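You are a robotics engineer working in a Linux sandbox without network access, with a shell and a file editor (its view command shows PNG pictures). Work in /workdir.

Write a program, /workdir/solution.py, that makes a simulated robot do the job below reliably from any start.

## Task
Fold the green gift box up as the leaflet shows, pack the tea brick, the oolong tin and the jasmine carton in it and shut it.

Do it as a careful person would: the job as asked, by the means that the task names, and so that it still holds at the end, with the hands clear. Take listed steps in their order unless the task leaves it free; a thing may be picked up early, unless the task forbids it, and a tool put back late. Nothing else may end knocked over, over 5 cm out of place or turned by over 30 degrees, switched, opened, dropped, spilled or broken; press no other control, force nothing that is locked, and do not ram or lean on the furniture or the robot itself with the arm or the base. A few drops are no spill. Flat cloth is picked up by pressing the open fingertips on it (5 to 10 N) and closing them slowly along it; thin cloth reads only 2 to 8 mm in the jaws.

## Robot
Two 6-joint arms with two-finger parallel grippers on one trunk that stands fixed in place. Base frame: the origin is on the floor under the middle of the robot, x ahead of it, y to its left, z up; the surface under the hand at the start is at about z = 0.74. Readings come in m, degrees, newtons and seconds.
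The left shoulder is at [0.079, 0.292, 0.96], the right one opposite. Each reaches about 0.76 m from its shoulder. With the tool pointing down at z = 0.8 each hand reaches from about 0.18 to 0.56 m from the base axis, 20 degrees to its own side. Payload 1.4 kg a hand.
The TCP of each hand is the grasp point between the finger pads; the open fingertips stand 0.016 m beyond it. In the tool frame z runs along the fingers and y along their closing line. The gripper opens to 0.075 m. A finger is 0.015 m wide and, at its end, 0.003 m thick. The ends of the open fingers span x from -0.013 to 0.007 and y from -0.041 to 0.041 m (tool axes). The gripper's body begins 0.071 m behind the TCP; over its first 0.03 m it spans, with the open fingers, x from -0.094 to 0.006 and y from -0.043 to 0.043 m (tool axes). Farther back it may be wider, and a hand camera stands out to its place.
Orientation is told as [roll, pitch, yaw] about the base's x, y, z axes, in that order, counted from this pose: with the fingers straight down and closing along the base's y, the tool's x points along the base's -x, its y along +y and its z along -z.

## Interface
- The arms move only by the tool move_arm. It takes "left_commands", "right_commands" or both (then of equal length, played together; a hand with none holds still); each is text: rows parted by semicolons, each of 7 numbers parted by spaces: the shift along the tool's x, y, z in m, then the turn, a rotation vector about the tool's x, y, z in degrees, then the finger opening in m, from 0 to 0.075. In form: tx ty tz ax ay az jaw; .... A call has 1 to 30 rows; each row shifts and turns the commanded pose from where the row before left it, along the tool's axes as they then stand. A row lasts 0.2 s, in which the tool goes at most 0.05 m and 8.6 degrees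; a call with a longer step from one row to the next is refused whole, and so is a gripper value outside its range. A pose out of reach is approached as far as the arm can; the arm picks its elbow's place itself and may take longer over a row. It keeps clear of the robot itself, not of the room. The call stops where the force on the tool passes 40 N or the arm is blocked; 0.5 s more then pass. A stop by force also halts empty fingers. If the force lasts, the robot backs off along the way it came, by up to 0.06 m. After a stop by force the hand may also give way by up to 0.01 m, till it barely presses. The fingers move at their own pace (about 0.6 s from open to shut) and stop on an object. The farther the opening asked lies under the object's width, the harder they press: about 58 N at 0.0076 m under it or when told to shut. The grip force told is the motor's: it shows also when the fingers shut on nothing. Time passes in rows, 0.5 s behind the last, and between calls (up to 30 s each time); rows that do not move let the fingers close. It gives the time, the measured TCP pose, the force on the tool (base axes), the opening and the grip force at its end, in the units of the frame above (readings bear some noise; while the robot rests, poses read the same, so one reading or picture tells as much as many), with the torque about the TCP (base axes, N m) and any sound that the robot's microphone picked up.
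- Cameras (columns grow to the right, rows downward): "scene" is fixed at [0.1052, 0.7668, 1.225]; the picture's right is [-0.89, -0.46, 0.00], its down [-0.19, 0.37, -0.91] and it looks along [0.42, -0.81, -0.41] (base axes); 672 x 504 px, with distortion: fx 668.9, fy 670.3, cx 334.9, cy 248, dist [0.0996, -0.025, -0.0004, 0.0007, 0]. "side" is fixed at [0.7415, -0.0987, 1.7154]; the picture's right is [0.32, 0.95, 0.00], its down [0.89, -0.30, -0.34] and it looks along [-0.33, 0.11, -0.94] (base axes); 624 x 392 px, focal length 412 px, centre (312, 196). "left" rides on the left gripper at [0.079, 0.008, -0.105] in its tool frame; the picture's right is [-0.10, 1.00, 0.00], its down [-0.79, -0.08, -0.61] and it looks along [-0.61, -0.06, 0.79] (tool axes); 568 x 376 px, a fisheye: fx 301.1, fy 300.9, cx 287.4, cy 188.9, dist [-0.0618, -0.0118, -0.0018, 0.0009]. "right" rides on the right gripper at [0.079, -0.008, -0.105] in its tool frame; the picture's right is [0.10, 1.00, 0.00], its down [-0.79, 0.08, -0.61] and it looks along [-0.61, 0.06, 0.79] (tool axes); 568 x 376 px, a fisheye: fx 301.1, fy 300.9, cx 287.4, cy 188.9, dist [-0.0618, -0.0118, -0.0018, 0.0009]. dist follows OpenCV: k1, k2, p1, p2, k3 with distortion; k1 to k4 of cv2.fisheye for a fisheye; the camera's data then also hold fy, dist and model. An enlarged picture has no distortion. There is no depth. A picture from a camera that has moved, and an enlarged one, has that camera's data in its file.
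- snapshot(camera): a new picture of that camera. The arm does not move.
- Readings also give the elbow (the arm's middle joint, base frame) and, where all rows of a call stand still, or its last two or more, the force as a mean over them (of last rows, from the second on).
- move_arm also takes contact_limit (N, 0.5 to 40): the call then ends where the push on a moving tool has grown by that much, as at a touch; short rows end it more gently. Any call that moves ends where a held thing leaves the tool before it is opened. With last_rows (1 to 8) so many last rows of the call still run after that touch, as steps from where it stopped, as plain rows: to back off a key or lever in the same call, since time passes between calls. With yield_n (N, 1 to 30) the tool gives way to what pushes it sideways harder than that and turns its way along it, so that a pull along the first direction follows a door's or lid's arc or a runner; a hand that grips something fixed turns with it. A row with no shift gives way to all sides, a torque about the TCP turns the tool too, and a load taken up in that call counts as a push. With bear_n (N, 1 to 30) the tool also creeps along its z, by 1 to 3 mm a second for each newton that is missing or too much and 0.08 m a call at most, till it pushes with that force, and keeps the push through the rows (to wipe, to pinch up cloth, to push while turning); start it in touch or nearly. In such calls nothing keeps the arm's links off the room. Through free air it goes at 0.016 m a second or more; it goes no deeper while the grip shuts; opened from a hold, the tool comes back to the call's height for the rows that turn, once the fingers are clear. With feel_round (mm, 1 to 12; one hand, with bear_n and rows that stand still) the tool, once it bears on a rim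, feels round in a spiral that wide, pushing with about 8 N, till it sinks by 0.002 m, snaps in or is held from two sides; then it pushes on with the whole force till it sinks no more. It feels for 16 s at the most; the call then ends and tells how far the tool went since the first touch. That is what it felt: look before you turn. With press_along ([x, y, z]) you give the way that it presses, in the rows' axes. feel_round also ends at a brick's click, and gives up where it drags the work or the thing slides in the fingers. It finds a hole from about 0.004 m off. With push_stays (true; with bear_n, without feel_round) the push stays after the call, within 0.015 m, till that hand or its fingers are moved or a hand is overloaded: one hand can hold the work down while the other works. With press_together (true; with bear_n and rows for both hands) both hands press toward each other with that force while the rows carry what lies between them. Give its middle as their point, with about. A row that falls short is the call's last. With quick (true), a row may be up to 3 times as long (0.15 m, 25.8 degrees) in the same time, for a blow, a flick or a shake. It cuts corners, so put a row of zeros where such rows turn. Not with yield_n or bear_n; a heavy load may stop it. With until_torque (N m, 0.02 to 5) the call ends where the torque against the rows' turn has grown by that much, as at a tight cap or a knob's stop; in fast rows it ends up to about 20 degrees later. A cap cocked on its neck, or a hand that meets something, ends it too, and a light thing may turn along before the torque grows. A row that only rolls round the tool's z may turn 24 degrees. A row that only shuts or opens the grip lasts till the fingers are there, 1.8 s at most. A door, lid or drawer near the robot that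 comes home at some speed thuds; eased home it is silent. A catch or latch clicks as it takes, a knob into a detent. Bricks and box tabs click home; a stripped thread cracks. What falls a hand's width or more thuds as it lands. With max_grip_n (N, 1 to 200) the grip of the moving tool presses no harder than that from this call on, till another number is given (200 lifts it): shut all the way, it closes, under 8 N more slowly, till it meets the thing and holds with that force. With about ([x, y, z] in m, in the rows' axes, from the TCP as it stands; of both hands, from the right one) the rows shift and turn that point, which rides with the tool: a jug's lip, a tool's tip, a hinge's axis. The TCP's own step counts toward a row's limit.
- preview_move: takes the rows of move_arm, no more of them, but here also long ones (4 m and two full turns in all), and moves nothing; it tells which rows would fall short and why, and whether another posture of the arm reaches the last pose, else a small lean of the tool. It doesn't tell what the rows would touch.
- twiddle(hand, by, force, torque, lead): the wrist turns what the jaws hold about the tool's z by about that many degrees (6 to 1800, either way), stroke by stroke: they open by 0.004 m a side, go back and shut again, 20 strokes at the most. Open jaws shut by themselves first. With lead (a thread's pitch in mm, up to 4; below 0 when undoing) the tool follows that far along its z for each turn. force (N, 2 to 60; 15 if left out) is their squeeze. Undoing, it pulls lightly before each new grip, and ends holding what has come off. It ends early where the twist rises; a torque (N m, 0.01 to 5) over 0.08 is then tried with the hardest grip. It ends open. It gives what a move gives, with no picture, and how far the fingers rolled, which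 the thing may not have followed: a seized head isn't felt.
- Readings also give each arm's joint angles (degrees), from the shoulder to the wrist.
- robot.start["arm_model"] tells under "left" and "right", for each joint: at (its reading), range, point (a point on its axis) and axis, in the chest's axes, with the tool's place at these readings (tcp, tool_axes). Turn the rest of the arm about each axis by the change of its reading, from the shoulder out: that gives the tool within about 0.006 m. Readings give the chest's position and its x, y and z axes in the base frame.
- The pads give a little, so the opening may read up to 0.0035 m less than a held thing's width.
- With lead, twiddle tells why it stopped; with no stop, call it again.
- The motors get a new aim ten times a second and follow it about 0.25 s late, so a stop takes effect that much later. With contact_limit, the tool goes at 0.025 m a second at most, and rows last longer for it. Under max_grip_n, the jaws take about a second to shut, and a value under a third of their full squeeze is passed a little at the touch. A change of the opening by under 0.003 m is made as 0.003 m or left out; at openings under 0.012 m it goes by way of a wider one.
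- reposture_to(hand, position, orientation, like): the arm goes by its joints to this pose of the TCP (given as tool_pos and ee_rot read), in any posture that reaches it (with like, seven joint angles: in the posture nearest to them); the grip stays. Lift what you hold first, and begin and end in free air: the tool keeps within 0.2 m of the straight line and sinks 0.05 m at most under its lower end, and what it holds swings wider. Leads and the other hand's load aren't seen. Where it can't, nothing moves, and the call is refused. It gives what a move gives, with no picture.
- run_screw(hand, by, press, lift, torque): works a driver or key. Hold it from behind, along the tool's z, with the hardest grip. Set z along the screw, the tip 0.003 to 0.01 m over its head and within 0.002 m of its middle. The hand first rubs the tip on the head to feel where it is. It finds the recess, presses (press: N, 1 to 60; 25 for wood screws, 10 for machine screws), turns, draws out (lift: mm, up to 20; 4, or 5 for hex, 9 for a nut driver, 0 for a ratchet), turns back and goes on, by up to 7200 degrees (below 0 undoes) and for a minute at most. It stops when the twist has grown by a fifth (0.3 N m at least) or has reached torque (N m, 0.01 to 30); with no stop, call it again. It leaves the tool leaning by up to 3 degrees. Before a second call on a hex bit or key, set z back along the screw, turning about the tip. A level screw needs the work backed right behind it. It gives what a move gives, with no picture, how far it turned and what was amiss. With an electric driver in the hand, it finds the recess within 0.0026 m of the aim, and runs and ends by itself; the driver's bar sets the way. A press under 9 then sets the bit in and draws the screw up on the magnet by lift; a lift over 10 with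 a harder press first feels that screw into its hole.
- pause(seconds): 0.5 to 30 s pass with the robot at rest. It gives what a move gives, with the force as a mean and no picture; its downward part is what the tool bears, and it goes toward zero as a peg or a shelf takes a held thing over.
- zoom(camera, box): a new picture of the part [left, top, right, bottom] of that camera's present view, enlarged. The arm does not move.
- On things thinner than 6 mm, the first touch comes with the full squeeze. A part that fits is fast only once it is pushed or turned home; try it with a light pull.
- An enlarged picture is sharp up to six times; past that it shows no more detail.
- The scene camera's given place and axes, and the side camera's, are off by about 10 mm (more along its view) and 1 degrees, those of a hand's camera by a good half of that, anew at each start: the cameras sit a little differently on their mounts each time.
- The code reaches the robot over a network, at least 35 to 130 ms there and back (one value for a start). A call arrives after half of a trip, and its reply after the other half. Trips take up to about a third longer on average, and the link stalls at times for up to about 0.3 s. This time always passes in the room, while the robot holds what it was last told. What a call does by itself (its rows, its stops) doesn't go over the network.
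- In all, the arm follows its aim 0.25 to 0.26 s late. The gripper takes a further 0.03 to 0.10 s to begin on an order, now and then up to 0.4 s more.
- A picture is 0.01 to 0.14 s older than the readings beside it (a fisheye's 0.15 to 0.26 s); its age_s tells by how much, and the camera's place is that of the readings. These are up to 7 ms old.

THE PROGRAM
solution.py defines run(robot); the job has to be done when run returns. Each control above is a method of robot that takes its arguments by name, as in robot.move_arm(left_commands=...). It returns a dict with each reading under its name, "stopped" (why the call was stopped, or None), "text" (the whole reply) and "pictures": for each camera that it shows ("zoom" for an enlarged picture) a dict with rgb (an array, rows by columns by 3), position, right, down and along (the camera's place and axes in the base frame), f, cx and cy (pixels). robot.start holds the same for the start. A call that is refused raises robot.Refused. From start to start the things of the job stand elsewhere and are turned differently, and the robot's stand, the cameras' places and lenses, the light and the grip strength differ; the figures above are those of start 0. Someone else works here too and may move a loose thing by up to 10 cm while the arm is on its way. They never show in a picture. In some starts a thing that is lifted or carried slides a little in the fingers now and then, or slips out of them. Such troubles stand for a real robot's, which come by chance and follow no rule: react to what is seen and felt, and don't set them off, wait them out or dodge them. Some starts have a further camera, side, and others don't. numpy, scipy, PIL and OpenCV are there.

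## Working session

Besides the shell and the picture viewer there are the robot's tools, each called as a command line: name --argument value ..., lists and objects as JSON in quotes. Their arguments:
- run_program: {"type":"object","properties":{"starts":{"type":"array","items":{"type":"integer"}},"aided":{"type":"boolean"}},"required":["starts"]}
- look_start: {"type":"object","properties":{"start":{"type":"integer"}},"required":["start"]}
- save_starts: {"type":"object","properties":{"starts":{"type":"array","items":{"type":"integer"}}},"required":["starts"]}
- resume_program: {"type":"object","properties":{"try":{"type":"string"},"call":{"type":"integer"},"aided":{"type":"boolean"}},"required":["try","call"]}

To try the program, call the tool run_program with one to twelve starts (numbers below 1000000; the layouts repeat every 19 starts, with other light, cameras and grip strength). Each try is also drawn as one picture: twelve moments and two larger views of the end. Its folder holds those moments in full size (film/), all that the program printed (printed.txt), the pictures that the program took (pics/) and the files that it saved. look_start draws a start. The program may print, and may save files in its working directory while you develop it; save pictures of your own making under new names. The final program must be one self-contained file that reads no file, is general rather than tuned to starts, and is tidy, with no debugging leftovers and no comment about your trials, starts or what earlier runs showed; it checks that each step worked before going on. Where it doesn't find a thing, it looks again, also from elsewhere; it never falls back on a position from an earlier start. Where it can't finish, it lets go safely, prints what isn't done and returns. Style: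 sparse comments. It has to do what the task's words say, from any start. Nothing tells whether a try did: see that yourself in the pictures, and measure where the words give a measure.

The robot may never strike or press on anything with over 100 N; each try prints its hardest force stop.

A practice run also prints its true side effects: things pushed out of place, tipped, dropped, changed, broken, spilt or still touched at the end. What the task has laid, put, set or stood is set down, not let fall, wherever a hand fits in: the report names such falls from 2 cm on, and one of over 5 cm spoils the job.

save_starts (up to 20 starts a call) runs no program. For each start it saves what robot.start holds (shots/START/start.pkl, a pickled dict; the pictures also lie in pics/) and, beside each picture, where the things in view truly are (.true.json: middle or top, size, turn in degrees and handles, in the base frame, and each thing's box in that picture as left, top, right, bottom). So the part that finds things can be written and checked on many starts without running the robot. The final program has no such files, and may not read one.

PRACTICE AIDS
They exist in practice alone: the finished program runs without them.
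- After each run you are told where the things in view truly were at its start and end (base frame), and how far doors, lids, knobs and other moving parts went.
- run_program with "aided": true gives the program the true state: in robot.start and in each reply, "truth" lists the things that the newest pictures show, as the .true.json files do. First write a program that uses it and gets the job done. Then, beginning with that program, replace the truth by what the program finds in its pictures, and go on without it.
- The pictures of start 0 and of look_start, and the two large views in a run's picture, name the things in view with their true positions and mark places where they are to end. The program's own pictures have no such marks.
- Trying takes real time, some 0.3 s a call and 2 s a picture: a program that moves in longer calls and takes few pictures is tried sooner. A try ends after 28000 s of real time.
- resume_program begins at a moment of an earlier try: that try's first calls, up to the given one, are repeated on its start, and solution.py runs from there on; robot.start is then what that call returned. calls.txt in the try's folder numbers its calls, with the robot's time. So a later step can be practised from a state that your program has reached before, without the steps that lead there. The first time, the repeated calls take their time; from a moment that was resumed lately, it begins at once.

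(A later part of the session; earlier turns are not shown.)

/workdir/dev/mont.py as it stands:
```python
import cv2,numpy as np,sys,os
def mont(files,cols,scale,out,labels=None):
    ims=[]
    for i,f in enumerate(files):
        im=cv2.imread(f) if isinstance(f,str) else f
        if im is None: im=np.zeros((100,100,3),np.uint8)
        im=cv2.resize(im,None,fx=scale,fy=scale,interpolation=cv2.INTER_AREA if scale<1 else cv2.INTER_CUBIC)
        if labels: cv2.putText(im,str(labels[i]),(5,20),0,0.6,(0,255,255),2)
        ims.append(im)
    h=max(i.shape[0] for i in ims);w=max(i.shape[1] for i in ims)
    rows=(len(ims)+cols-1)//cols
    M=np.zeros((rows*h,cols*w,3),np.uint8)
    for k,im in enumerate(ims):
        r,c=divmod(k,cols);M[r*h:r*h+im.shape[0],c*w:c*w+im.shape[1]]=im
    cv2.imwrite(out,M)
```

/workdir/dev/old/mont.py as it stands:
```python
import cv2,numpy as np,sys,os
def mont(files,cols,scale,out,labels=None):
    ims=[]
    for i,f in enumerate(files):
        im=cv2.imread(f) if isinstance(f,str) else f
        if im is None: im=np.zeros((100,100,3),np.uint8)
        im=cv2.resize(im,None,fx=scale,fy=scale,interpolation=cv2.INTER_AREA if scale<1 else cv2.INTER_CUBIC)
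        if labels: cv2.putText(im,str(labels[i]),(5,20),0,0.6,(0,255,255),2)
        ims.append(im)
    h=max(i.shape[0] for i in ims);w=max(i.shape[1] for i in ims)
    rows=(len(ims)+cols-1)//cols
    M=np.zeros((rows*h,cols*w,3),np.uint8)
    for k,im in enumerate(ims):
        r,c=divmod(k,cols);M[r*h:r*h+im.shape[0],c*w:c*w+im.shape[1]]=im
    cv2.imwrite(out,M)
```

View /workdir/view/maps.png

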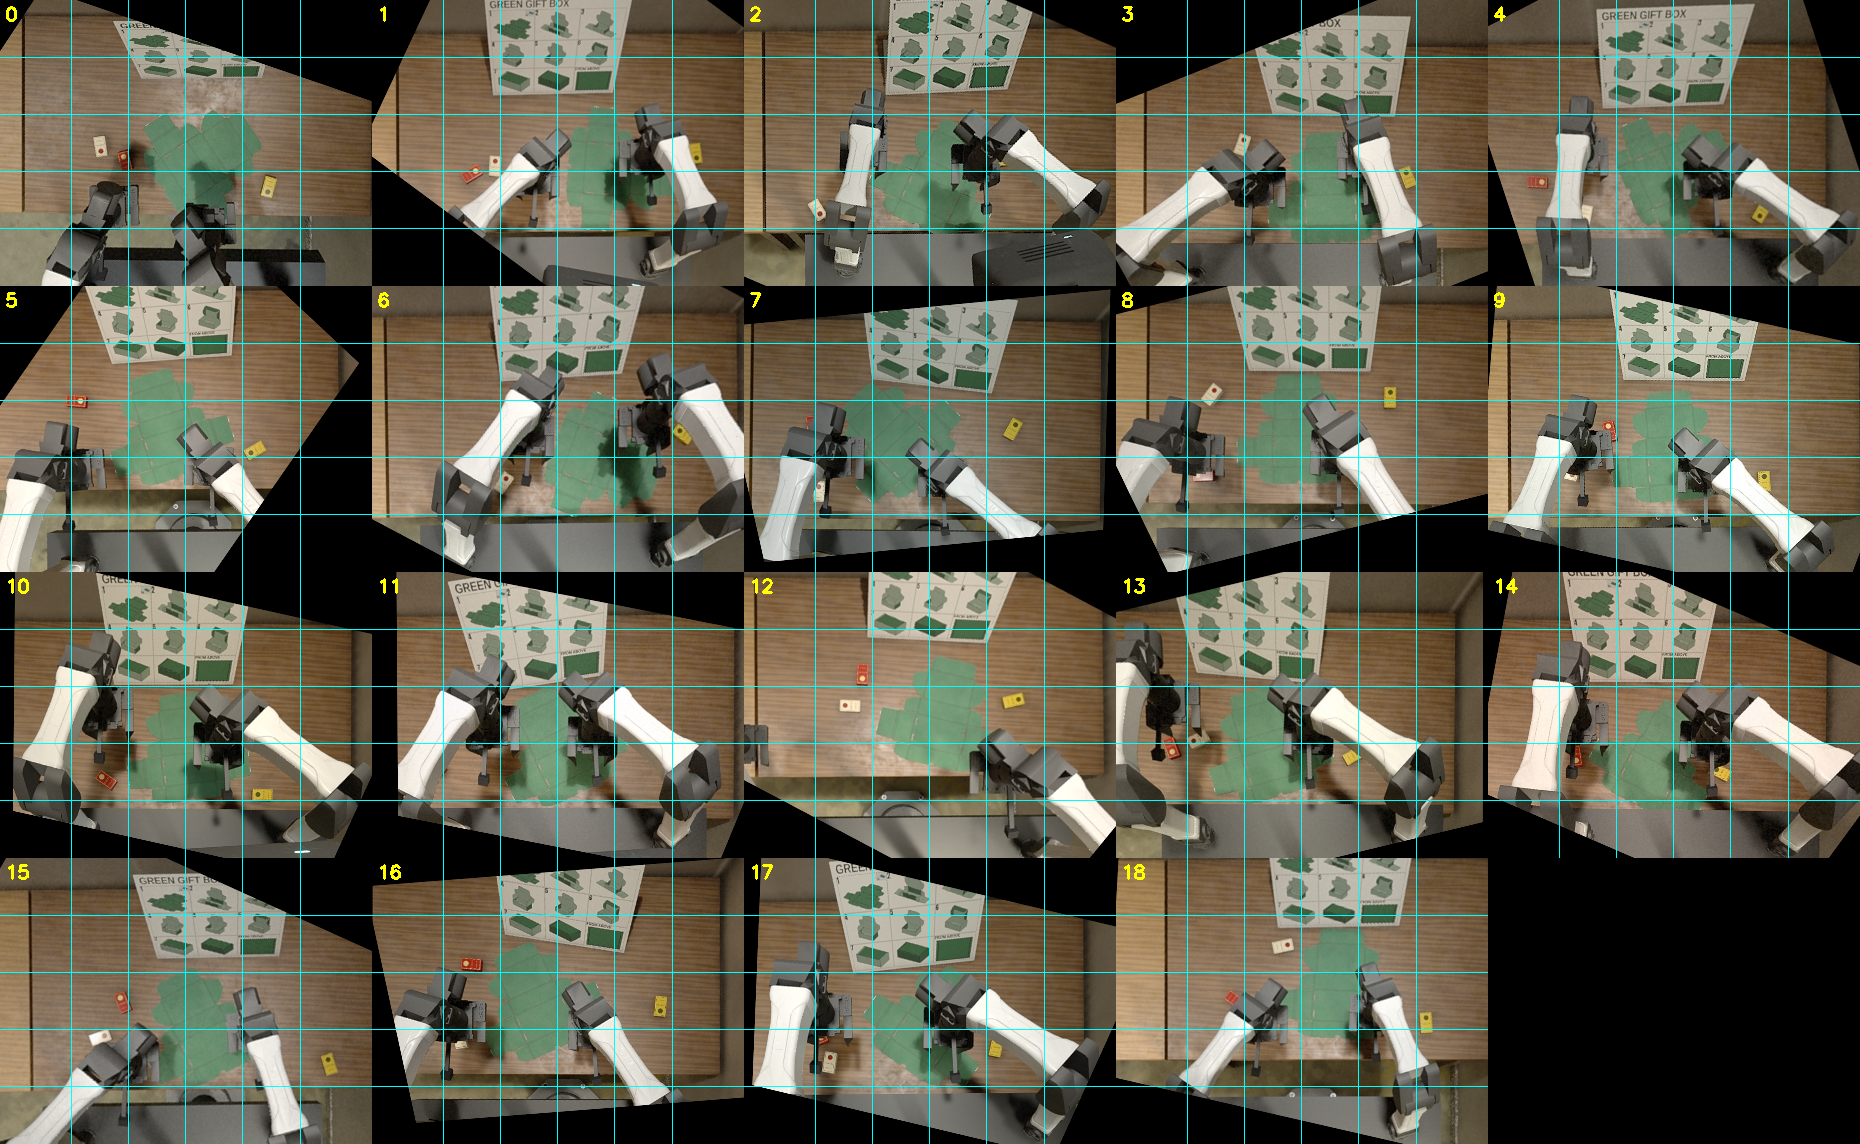

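```bash
cd /workdir/dev; cat off.py | head -70; python3 t11.py
```

```text
# offline: solution parts + collision model
import glob,pickle,json,os,sys
for f in sorted(glob.glob('/workdir/dev/s[0-9]*_*.py')): exec(open(f).read())
exec(open('/workdir/dev/dbg.py').read());exec(open('/workdir/dev/xlib.py').read())
from scipy.spatial import cKDTree,ConvexHull
from mont import mont
def load(f):
    p=json.load(open(f[:-4]+'.json'));p['rgb']=cv2.imread(f)[...,::-1].copy();return p
def rundir(n=None):
    return sorted(glob.glob('/workdir/runs/*'),key=lambda s:int(os.path.basename(s).split('_')[0]))[-1] if n is None else glob.glob(f'/workdir/runs/{n:03d}_*')[0]
def pics(n,kind=''): return sorted(glob.glob(rundir(n)+f'/pics/*{kind}.png'),key=lambda s:int(os.path.basename(s).split('_')[0]))
def getlog(n=None): return pickle.load(open(rundir(n)+'/log.pkl','rb'))
def start(i): return pickle.load(open(f'/workdir/shots/{i}/start.pkl','rb'))
def hullpts(V,d=0.005):
    V=np.array(V,float);H=ConvexHull(V);out=[]
    for s in H.simplices:
        a,b,c=V[s];n=int(max(np.linalg.norm(b-a),np.linalg.norm(c-a),np.linalg.norm(c-b))/d)+1
        out+=[a+(b-a)*i/n+(c-a)*j/n for i in range(n+1) for j in range(n+1-i)]
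    out=np.array(out);_,k=np.unique(np.round(out/(d*0.5)).astype(int),axis=0,return_index=True)
    return np.r_[out[k],V]
def cyl(a,b,r,d=0.008):
    a,b=np.array(a,float),np.array(b,float);z=unit(b-a);x=unit(np.cross(z,[.3,.5,.8]));y=np.cross(z,x);t=np.arange(0,6.283,d/r)
    ring=np.outer(np.cos(t),x)+np.outer(np.sin(t),y)
    return np.concatenate([p+ring*r for p in np.linspace(a,b,int(np.linalg.norm(b-a)/d)+2)]+[p+ring[::2]*r*k for p in (a,b) for k in (.3,.65)])
def box3(x,y,z): return [(a,b,c) for a in x for b in y for c in z]
TH=lambda z:np.interp(16-z,[0,26,60,71],[2.4,6.5,21,22])
def fing(poly): return hullpts([(x/1e3,y/1e3,z/1e3) for x,z in poly for y in (0,TH(z))],0.003)
FING=np.r_[fing([(5.5,16),(-6,16),(-38,-10),(6,-10)]),fing([(6,-10),(-38,-10),(-60,-27),(-60,-55),(7,-55)]),fing([(-60,-27),(-94,-39),(-94,-55),(-60,-55)])]
BODY=np.r_[hullpts(box3((-.094,.006),(-.043,.043),(-.055,-.082)),.007),cyl((-.044,0,-.082),(-.044,0,-.195),.029),cyl((-.02,0,-.118),(.08,0,-.118),.005,.005),
   hullpts(np.array(box3((-.012,.012),(-.012,.012),(-.012,.012)))@rot(Y,38).T+(.087,0,-.116),.006)]
def handpts(M,jaw): return apply(M,np.r_[FING+(0,jaw/2,0),FING*(1,-1,1)-(0,jaw/2,0),BODY])
def armpts(ch,q,jaw):
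    M,J,P=ch.full(q);A=J[3:].T;c=apply(M,(-.044,0,-.165));up=unit(P[3]-c);f=unit(P[3]-P[2]);n=np.cross(f,A[3]);
    return np.r_[handpts(M,jaw),cyl(c+A[4]*np.sign(A[4]@(P[4]-c))*0.028,c+A[4]*np.sign(A[4]@(P[4]-c))*0.068,.031),cyl(c+unit(P[4]-c)*.045,P[3]+unit(P[4]-c)*.02,.025),
        cyl(P[3]-A[3]*.036,P[3]+A[3]*.036,.032),cyl(P[2]+n*.045,P[3],.033,.012),cyl(P[1],P[2],.04,.015)]
def paneldist(P,ang):
    "P in box frame -> {panel: signed distance}"
    F=panel_frames(ang);out={}
    for n,(_,_,_,poly) in PANELS.items():
        Q=apply(inv(F[n]),P);dz=np.abs(Q[:,2]-HALF)-HALF;k=dz<0.03
        if not k.any(): continue
        Q=Q[k,:2];a=poly.astype(float);e=np.roll(a,-1,0)-a;t=np.clip(((Q[:,None]-a)*e).sum(2)/(e*e).sum(1),0,1)
        d=np.linalg.norm(Q[:,None]-a-t[...,None]*e,axis=2).min(1)
        y0,y1=a[:,1],(a+e)[:,1];cr=((y0>Q[:,1:])!=(y1>Q[:,1:]))&(Q[:,:1]<a[:,0]+e[:,0]*(Q[:,1:]-y0)/np.where(e[:,1]==0,1,e[:,1]))
        d=np.where(cr.sum(1)%2==1,-d,d);z=dz[k]
        out[n]=np.where((d<0)&(z<0),np.maximum(d,z),np.hypot(np.maximum(d,0),np.maximum(z,0))).min()
    return out
def trunkdist(P):
    d=np.maximum(np.abs(P-(0.06,0,0.875))-(0.09,0.37,0.025),0);return np.linalg.norm(d,axis=1).min()
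S8=start(8);ARMS={h:Arm(h,S8) for h in (LEFT,RIGHT)}
def check(B,ways,ang={},tag='',near=0.006,quiet=False):
    pts={};o=[];res={}
    for h,w in ways.items():
        a=ARMS[h];q,miss=a.chain.ik(w.pose,a.target)
        if miss>1e-3: q,miss=a.chain.ik(w.pose,a.chain.rest)
        if miss>1e-3: o.append(f'{h[0]} UNREACH {miss*1e3:.0f} q {fm(np.degrees(q),"%.0f")}');res[h]=None;continue
        a.target=q;P=armpts(a.chain,q,w.jaw or 0);qc=q+a.lead(q,w.force,w.at);pts[h]=np.r_[P,armpts(a.chain,qc,w.jaw or 0)] if w.force.any() else P;mar=np.degrees(np.minimum(qc-a.chain.limits[:,0],a.chain.limits[:,1]-qc))
        nb=len(FING)*2;D=paneldist(apply(inv(B),P[:nb+len(BODY)]),ang);tr=trunkdist(pts[h][np.linalg.norm(pts[h][:,:2]-(.07,.3*a.side),axis=1)>.11]);zb=P[nb:,2].min()-TABLE
        res[h]=dict(q=q,mar=mar,D=D,trunk=tr,zb=zb,zf=P[:nb,2].min()-TABLE)
        o.append(f'{h[0]} q {fm(np.degrees(q),"%.0f")} mar {mar.min():.0f} trunk {tr*1e3:.0f} z {res[h]["zf"]*1e3:.0f}/{zb*1e3:.0f} xmax {P[:,0].max():.2f} '+' '.join(f'{short(n)}:{d*1e3:.0f}' for n,d in D.items() if d<near))
    if len(pts)==2: res['gap']=cKDTree(pts[LEFT]).query(pts[RIGHT][::3])[0].min();o.append('gap %.0f'%(1e3*res['gap']))
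    if not quiet: print(tag,' | '.join(o))
    return res
def draw(B,ways,ang,eye=(-.3,-.35,.3),size=420):
    e=np.array(eye);z=unit(np.array([0,0.02,.05])-e);x=unit(np.cross(z,Z));C=pose(np.c_[x,np.cross(z,x),z],e);im=np.full((size,size,3),235,np.uint8);items=[]
    pr=lambda P:(lambda Q:(Q[:,:2]/Q[:,2:]*size*1.3+size/2,Q[:,2]))(apply(inv(C),P));F=panel_frames(ang)
    for n,(_,_,_,poly) in PANELS.items():
        g=np.stack(np.meshgrid(np.arange(poly[:,0].min(),poly[:,0].max(),.0012),np.arange(poly[:,1].min(),poly[:,1].max(),.0012)),-1).reshape(-1,2)
        d=np.array([cv2.pointPolygonTest(poly,(float(a),float(b)),True) for a,b in g]);g=g[d>=0];d=d[d>=0]
        uv,dep=pr(apply(F[n],np.c_[g,np.full(len(g),HALF)]));sh=90+110*abs(F[n][:3,2]@unit([.3,-.5,.8]))
 0 box 0.40 0.00 -146 | t  0.49  0.31    9 #### ....  o  0.44  0.22   14 #### ....  j  0.35 -0.28  -15 #### ....  []
 1 box 0.42 -0.17  175 | t  0.42  0.20   -4 #### ....  o  0.40  0.28  -59 #### o...  j  0.46 -0.50    7 #### ....  []
 2 box 0.31 0.01 -115 | t  0.27  0.40   31 TTT. ....  o  0.30  0.26    4 TTT. ....  j  0.43 -0.25  -87 ###o ####  []
 3 box 0.28 -0.10  -87 | t  0.50  0.20  -20 #### ....  o  0.39  0.18  -79 #### o...  j  0.39 -0.37   21 #### ....  []
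 4 box 0.37 0.06 -157 | t  0.24  0.31  -11 TT.. ....  o  0.36  0.47   87 #### o...  j  0.26 -0.30  -31 TTT. ....  []
 5 box 0.45 0.05  -73 | t  0.38  0.36  -80 #### ####  o  0.60  0.38   85 ..T# ....  j  0.43 -0.23  -60 #### ##..  []
 6 box 0.41 -0.10  159 | t  0.31  0.18  -35 #TTT ....  o  0.49  0.21  -36 #### ....  j  0.47 -0.43   52 #### ##..  []
 7 box 0.43 0.09  -45 | t  0.29  0.39    3 TTTT ....  o  0.52  0.42    6 #### ....  j  0.51 -0.27  -29 #### ....  []
 8 box 0.43 0.01  -89 | t  0.62  0.31  -37 ..## ....  o  0.34  0.34  -88 ###. ####  j  0.61 -0.30   -1 .### ....  []
 9 box 0.36 0.01  -86 | t  0.35  0.38   74 #### #...  o  0.49  0.23   13 #### ....  j  0.32 -0.30    4 #TTT ....  []
10 box 0.32 -0.01  -83 | t  0.54  0.24  -46 #### ....  o  0.28  0.28   56 #TTT T...  j  0.23 -0.26   88 TTTT TT..  []
11 box 0.33 -0.01  -64 | t  0.44  0.24   31 #### ....  o  0.32  0.44   45 ###T ....  j  0.37 -0.31   73 #### ##o.  []
12 box 0.44 -0.05 -104 | t  0.54  0.26   88 #### ####  o  0.65  0.22   -3 ..## ....  j  0.55 -0.30  -77 #### ###.  ['red lantern pane']
13 box 0.31 0.11  -73 | t  0.40  0.36  -63 #### ##..  o  0.37  0.45   20 #### ....  j  0.34 -0.18  -60 #### ###.  []
14 box 0.30 0.09 -116 | t  0.46  0.31  -14 #### ....  o  0.36  0.35    9 ###T ....  j  0.31 -0.15   63 #### ....  []
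15 box 0.35 -0.08  -64 | t  0.38  0.29  -71 #### ##..  o  0.50  0.22   22 #### ....  j  0.28 -0.49   16 #### o...  []
16 box 0.44 0.03  -65 | t  0.37  0.32   10 #### ....  o  0.62  0.28   86 .... ....  j  0.48 -0.37   -5 #### ....  []
17 box 0.36 0.03 -125 | t  0.28  0.35  -10 TTT. ....  o  0.38  0.38   22 #### ....  j  0.33 -0.22  -13 #TTT ....  []
18 box 0.48 -0.12  -92 | t  0.68  0.08  -78 .... ....  o  0.50  0.24   53 #### o...  j  0.42 -0.41    4 #### ....  []
[[-148.  173.]
 [ -88.  118.]
 [   2.  175.]
 [ -88.   88.]
 [   2.  178.]
 [-118.  118.]]
```

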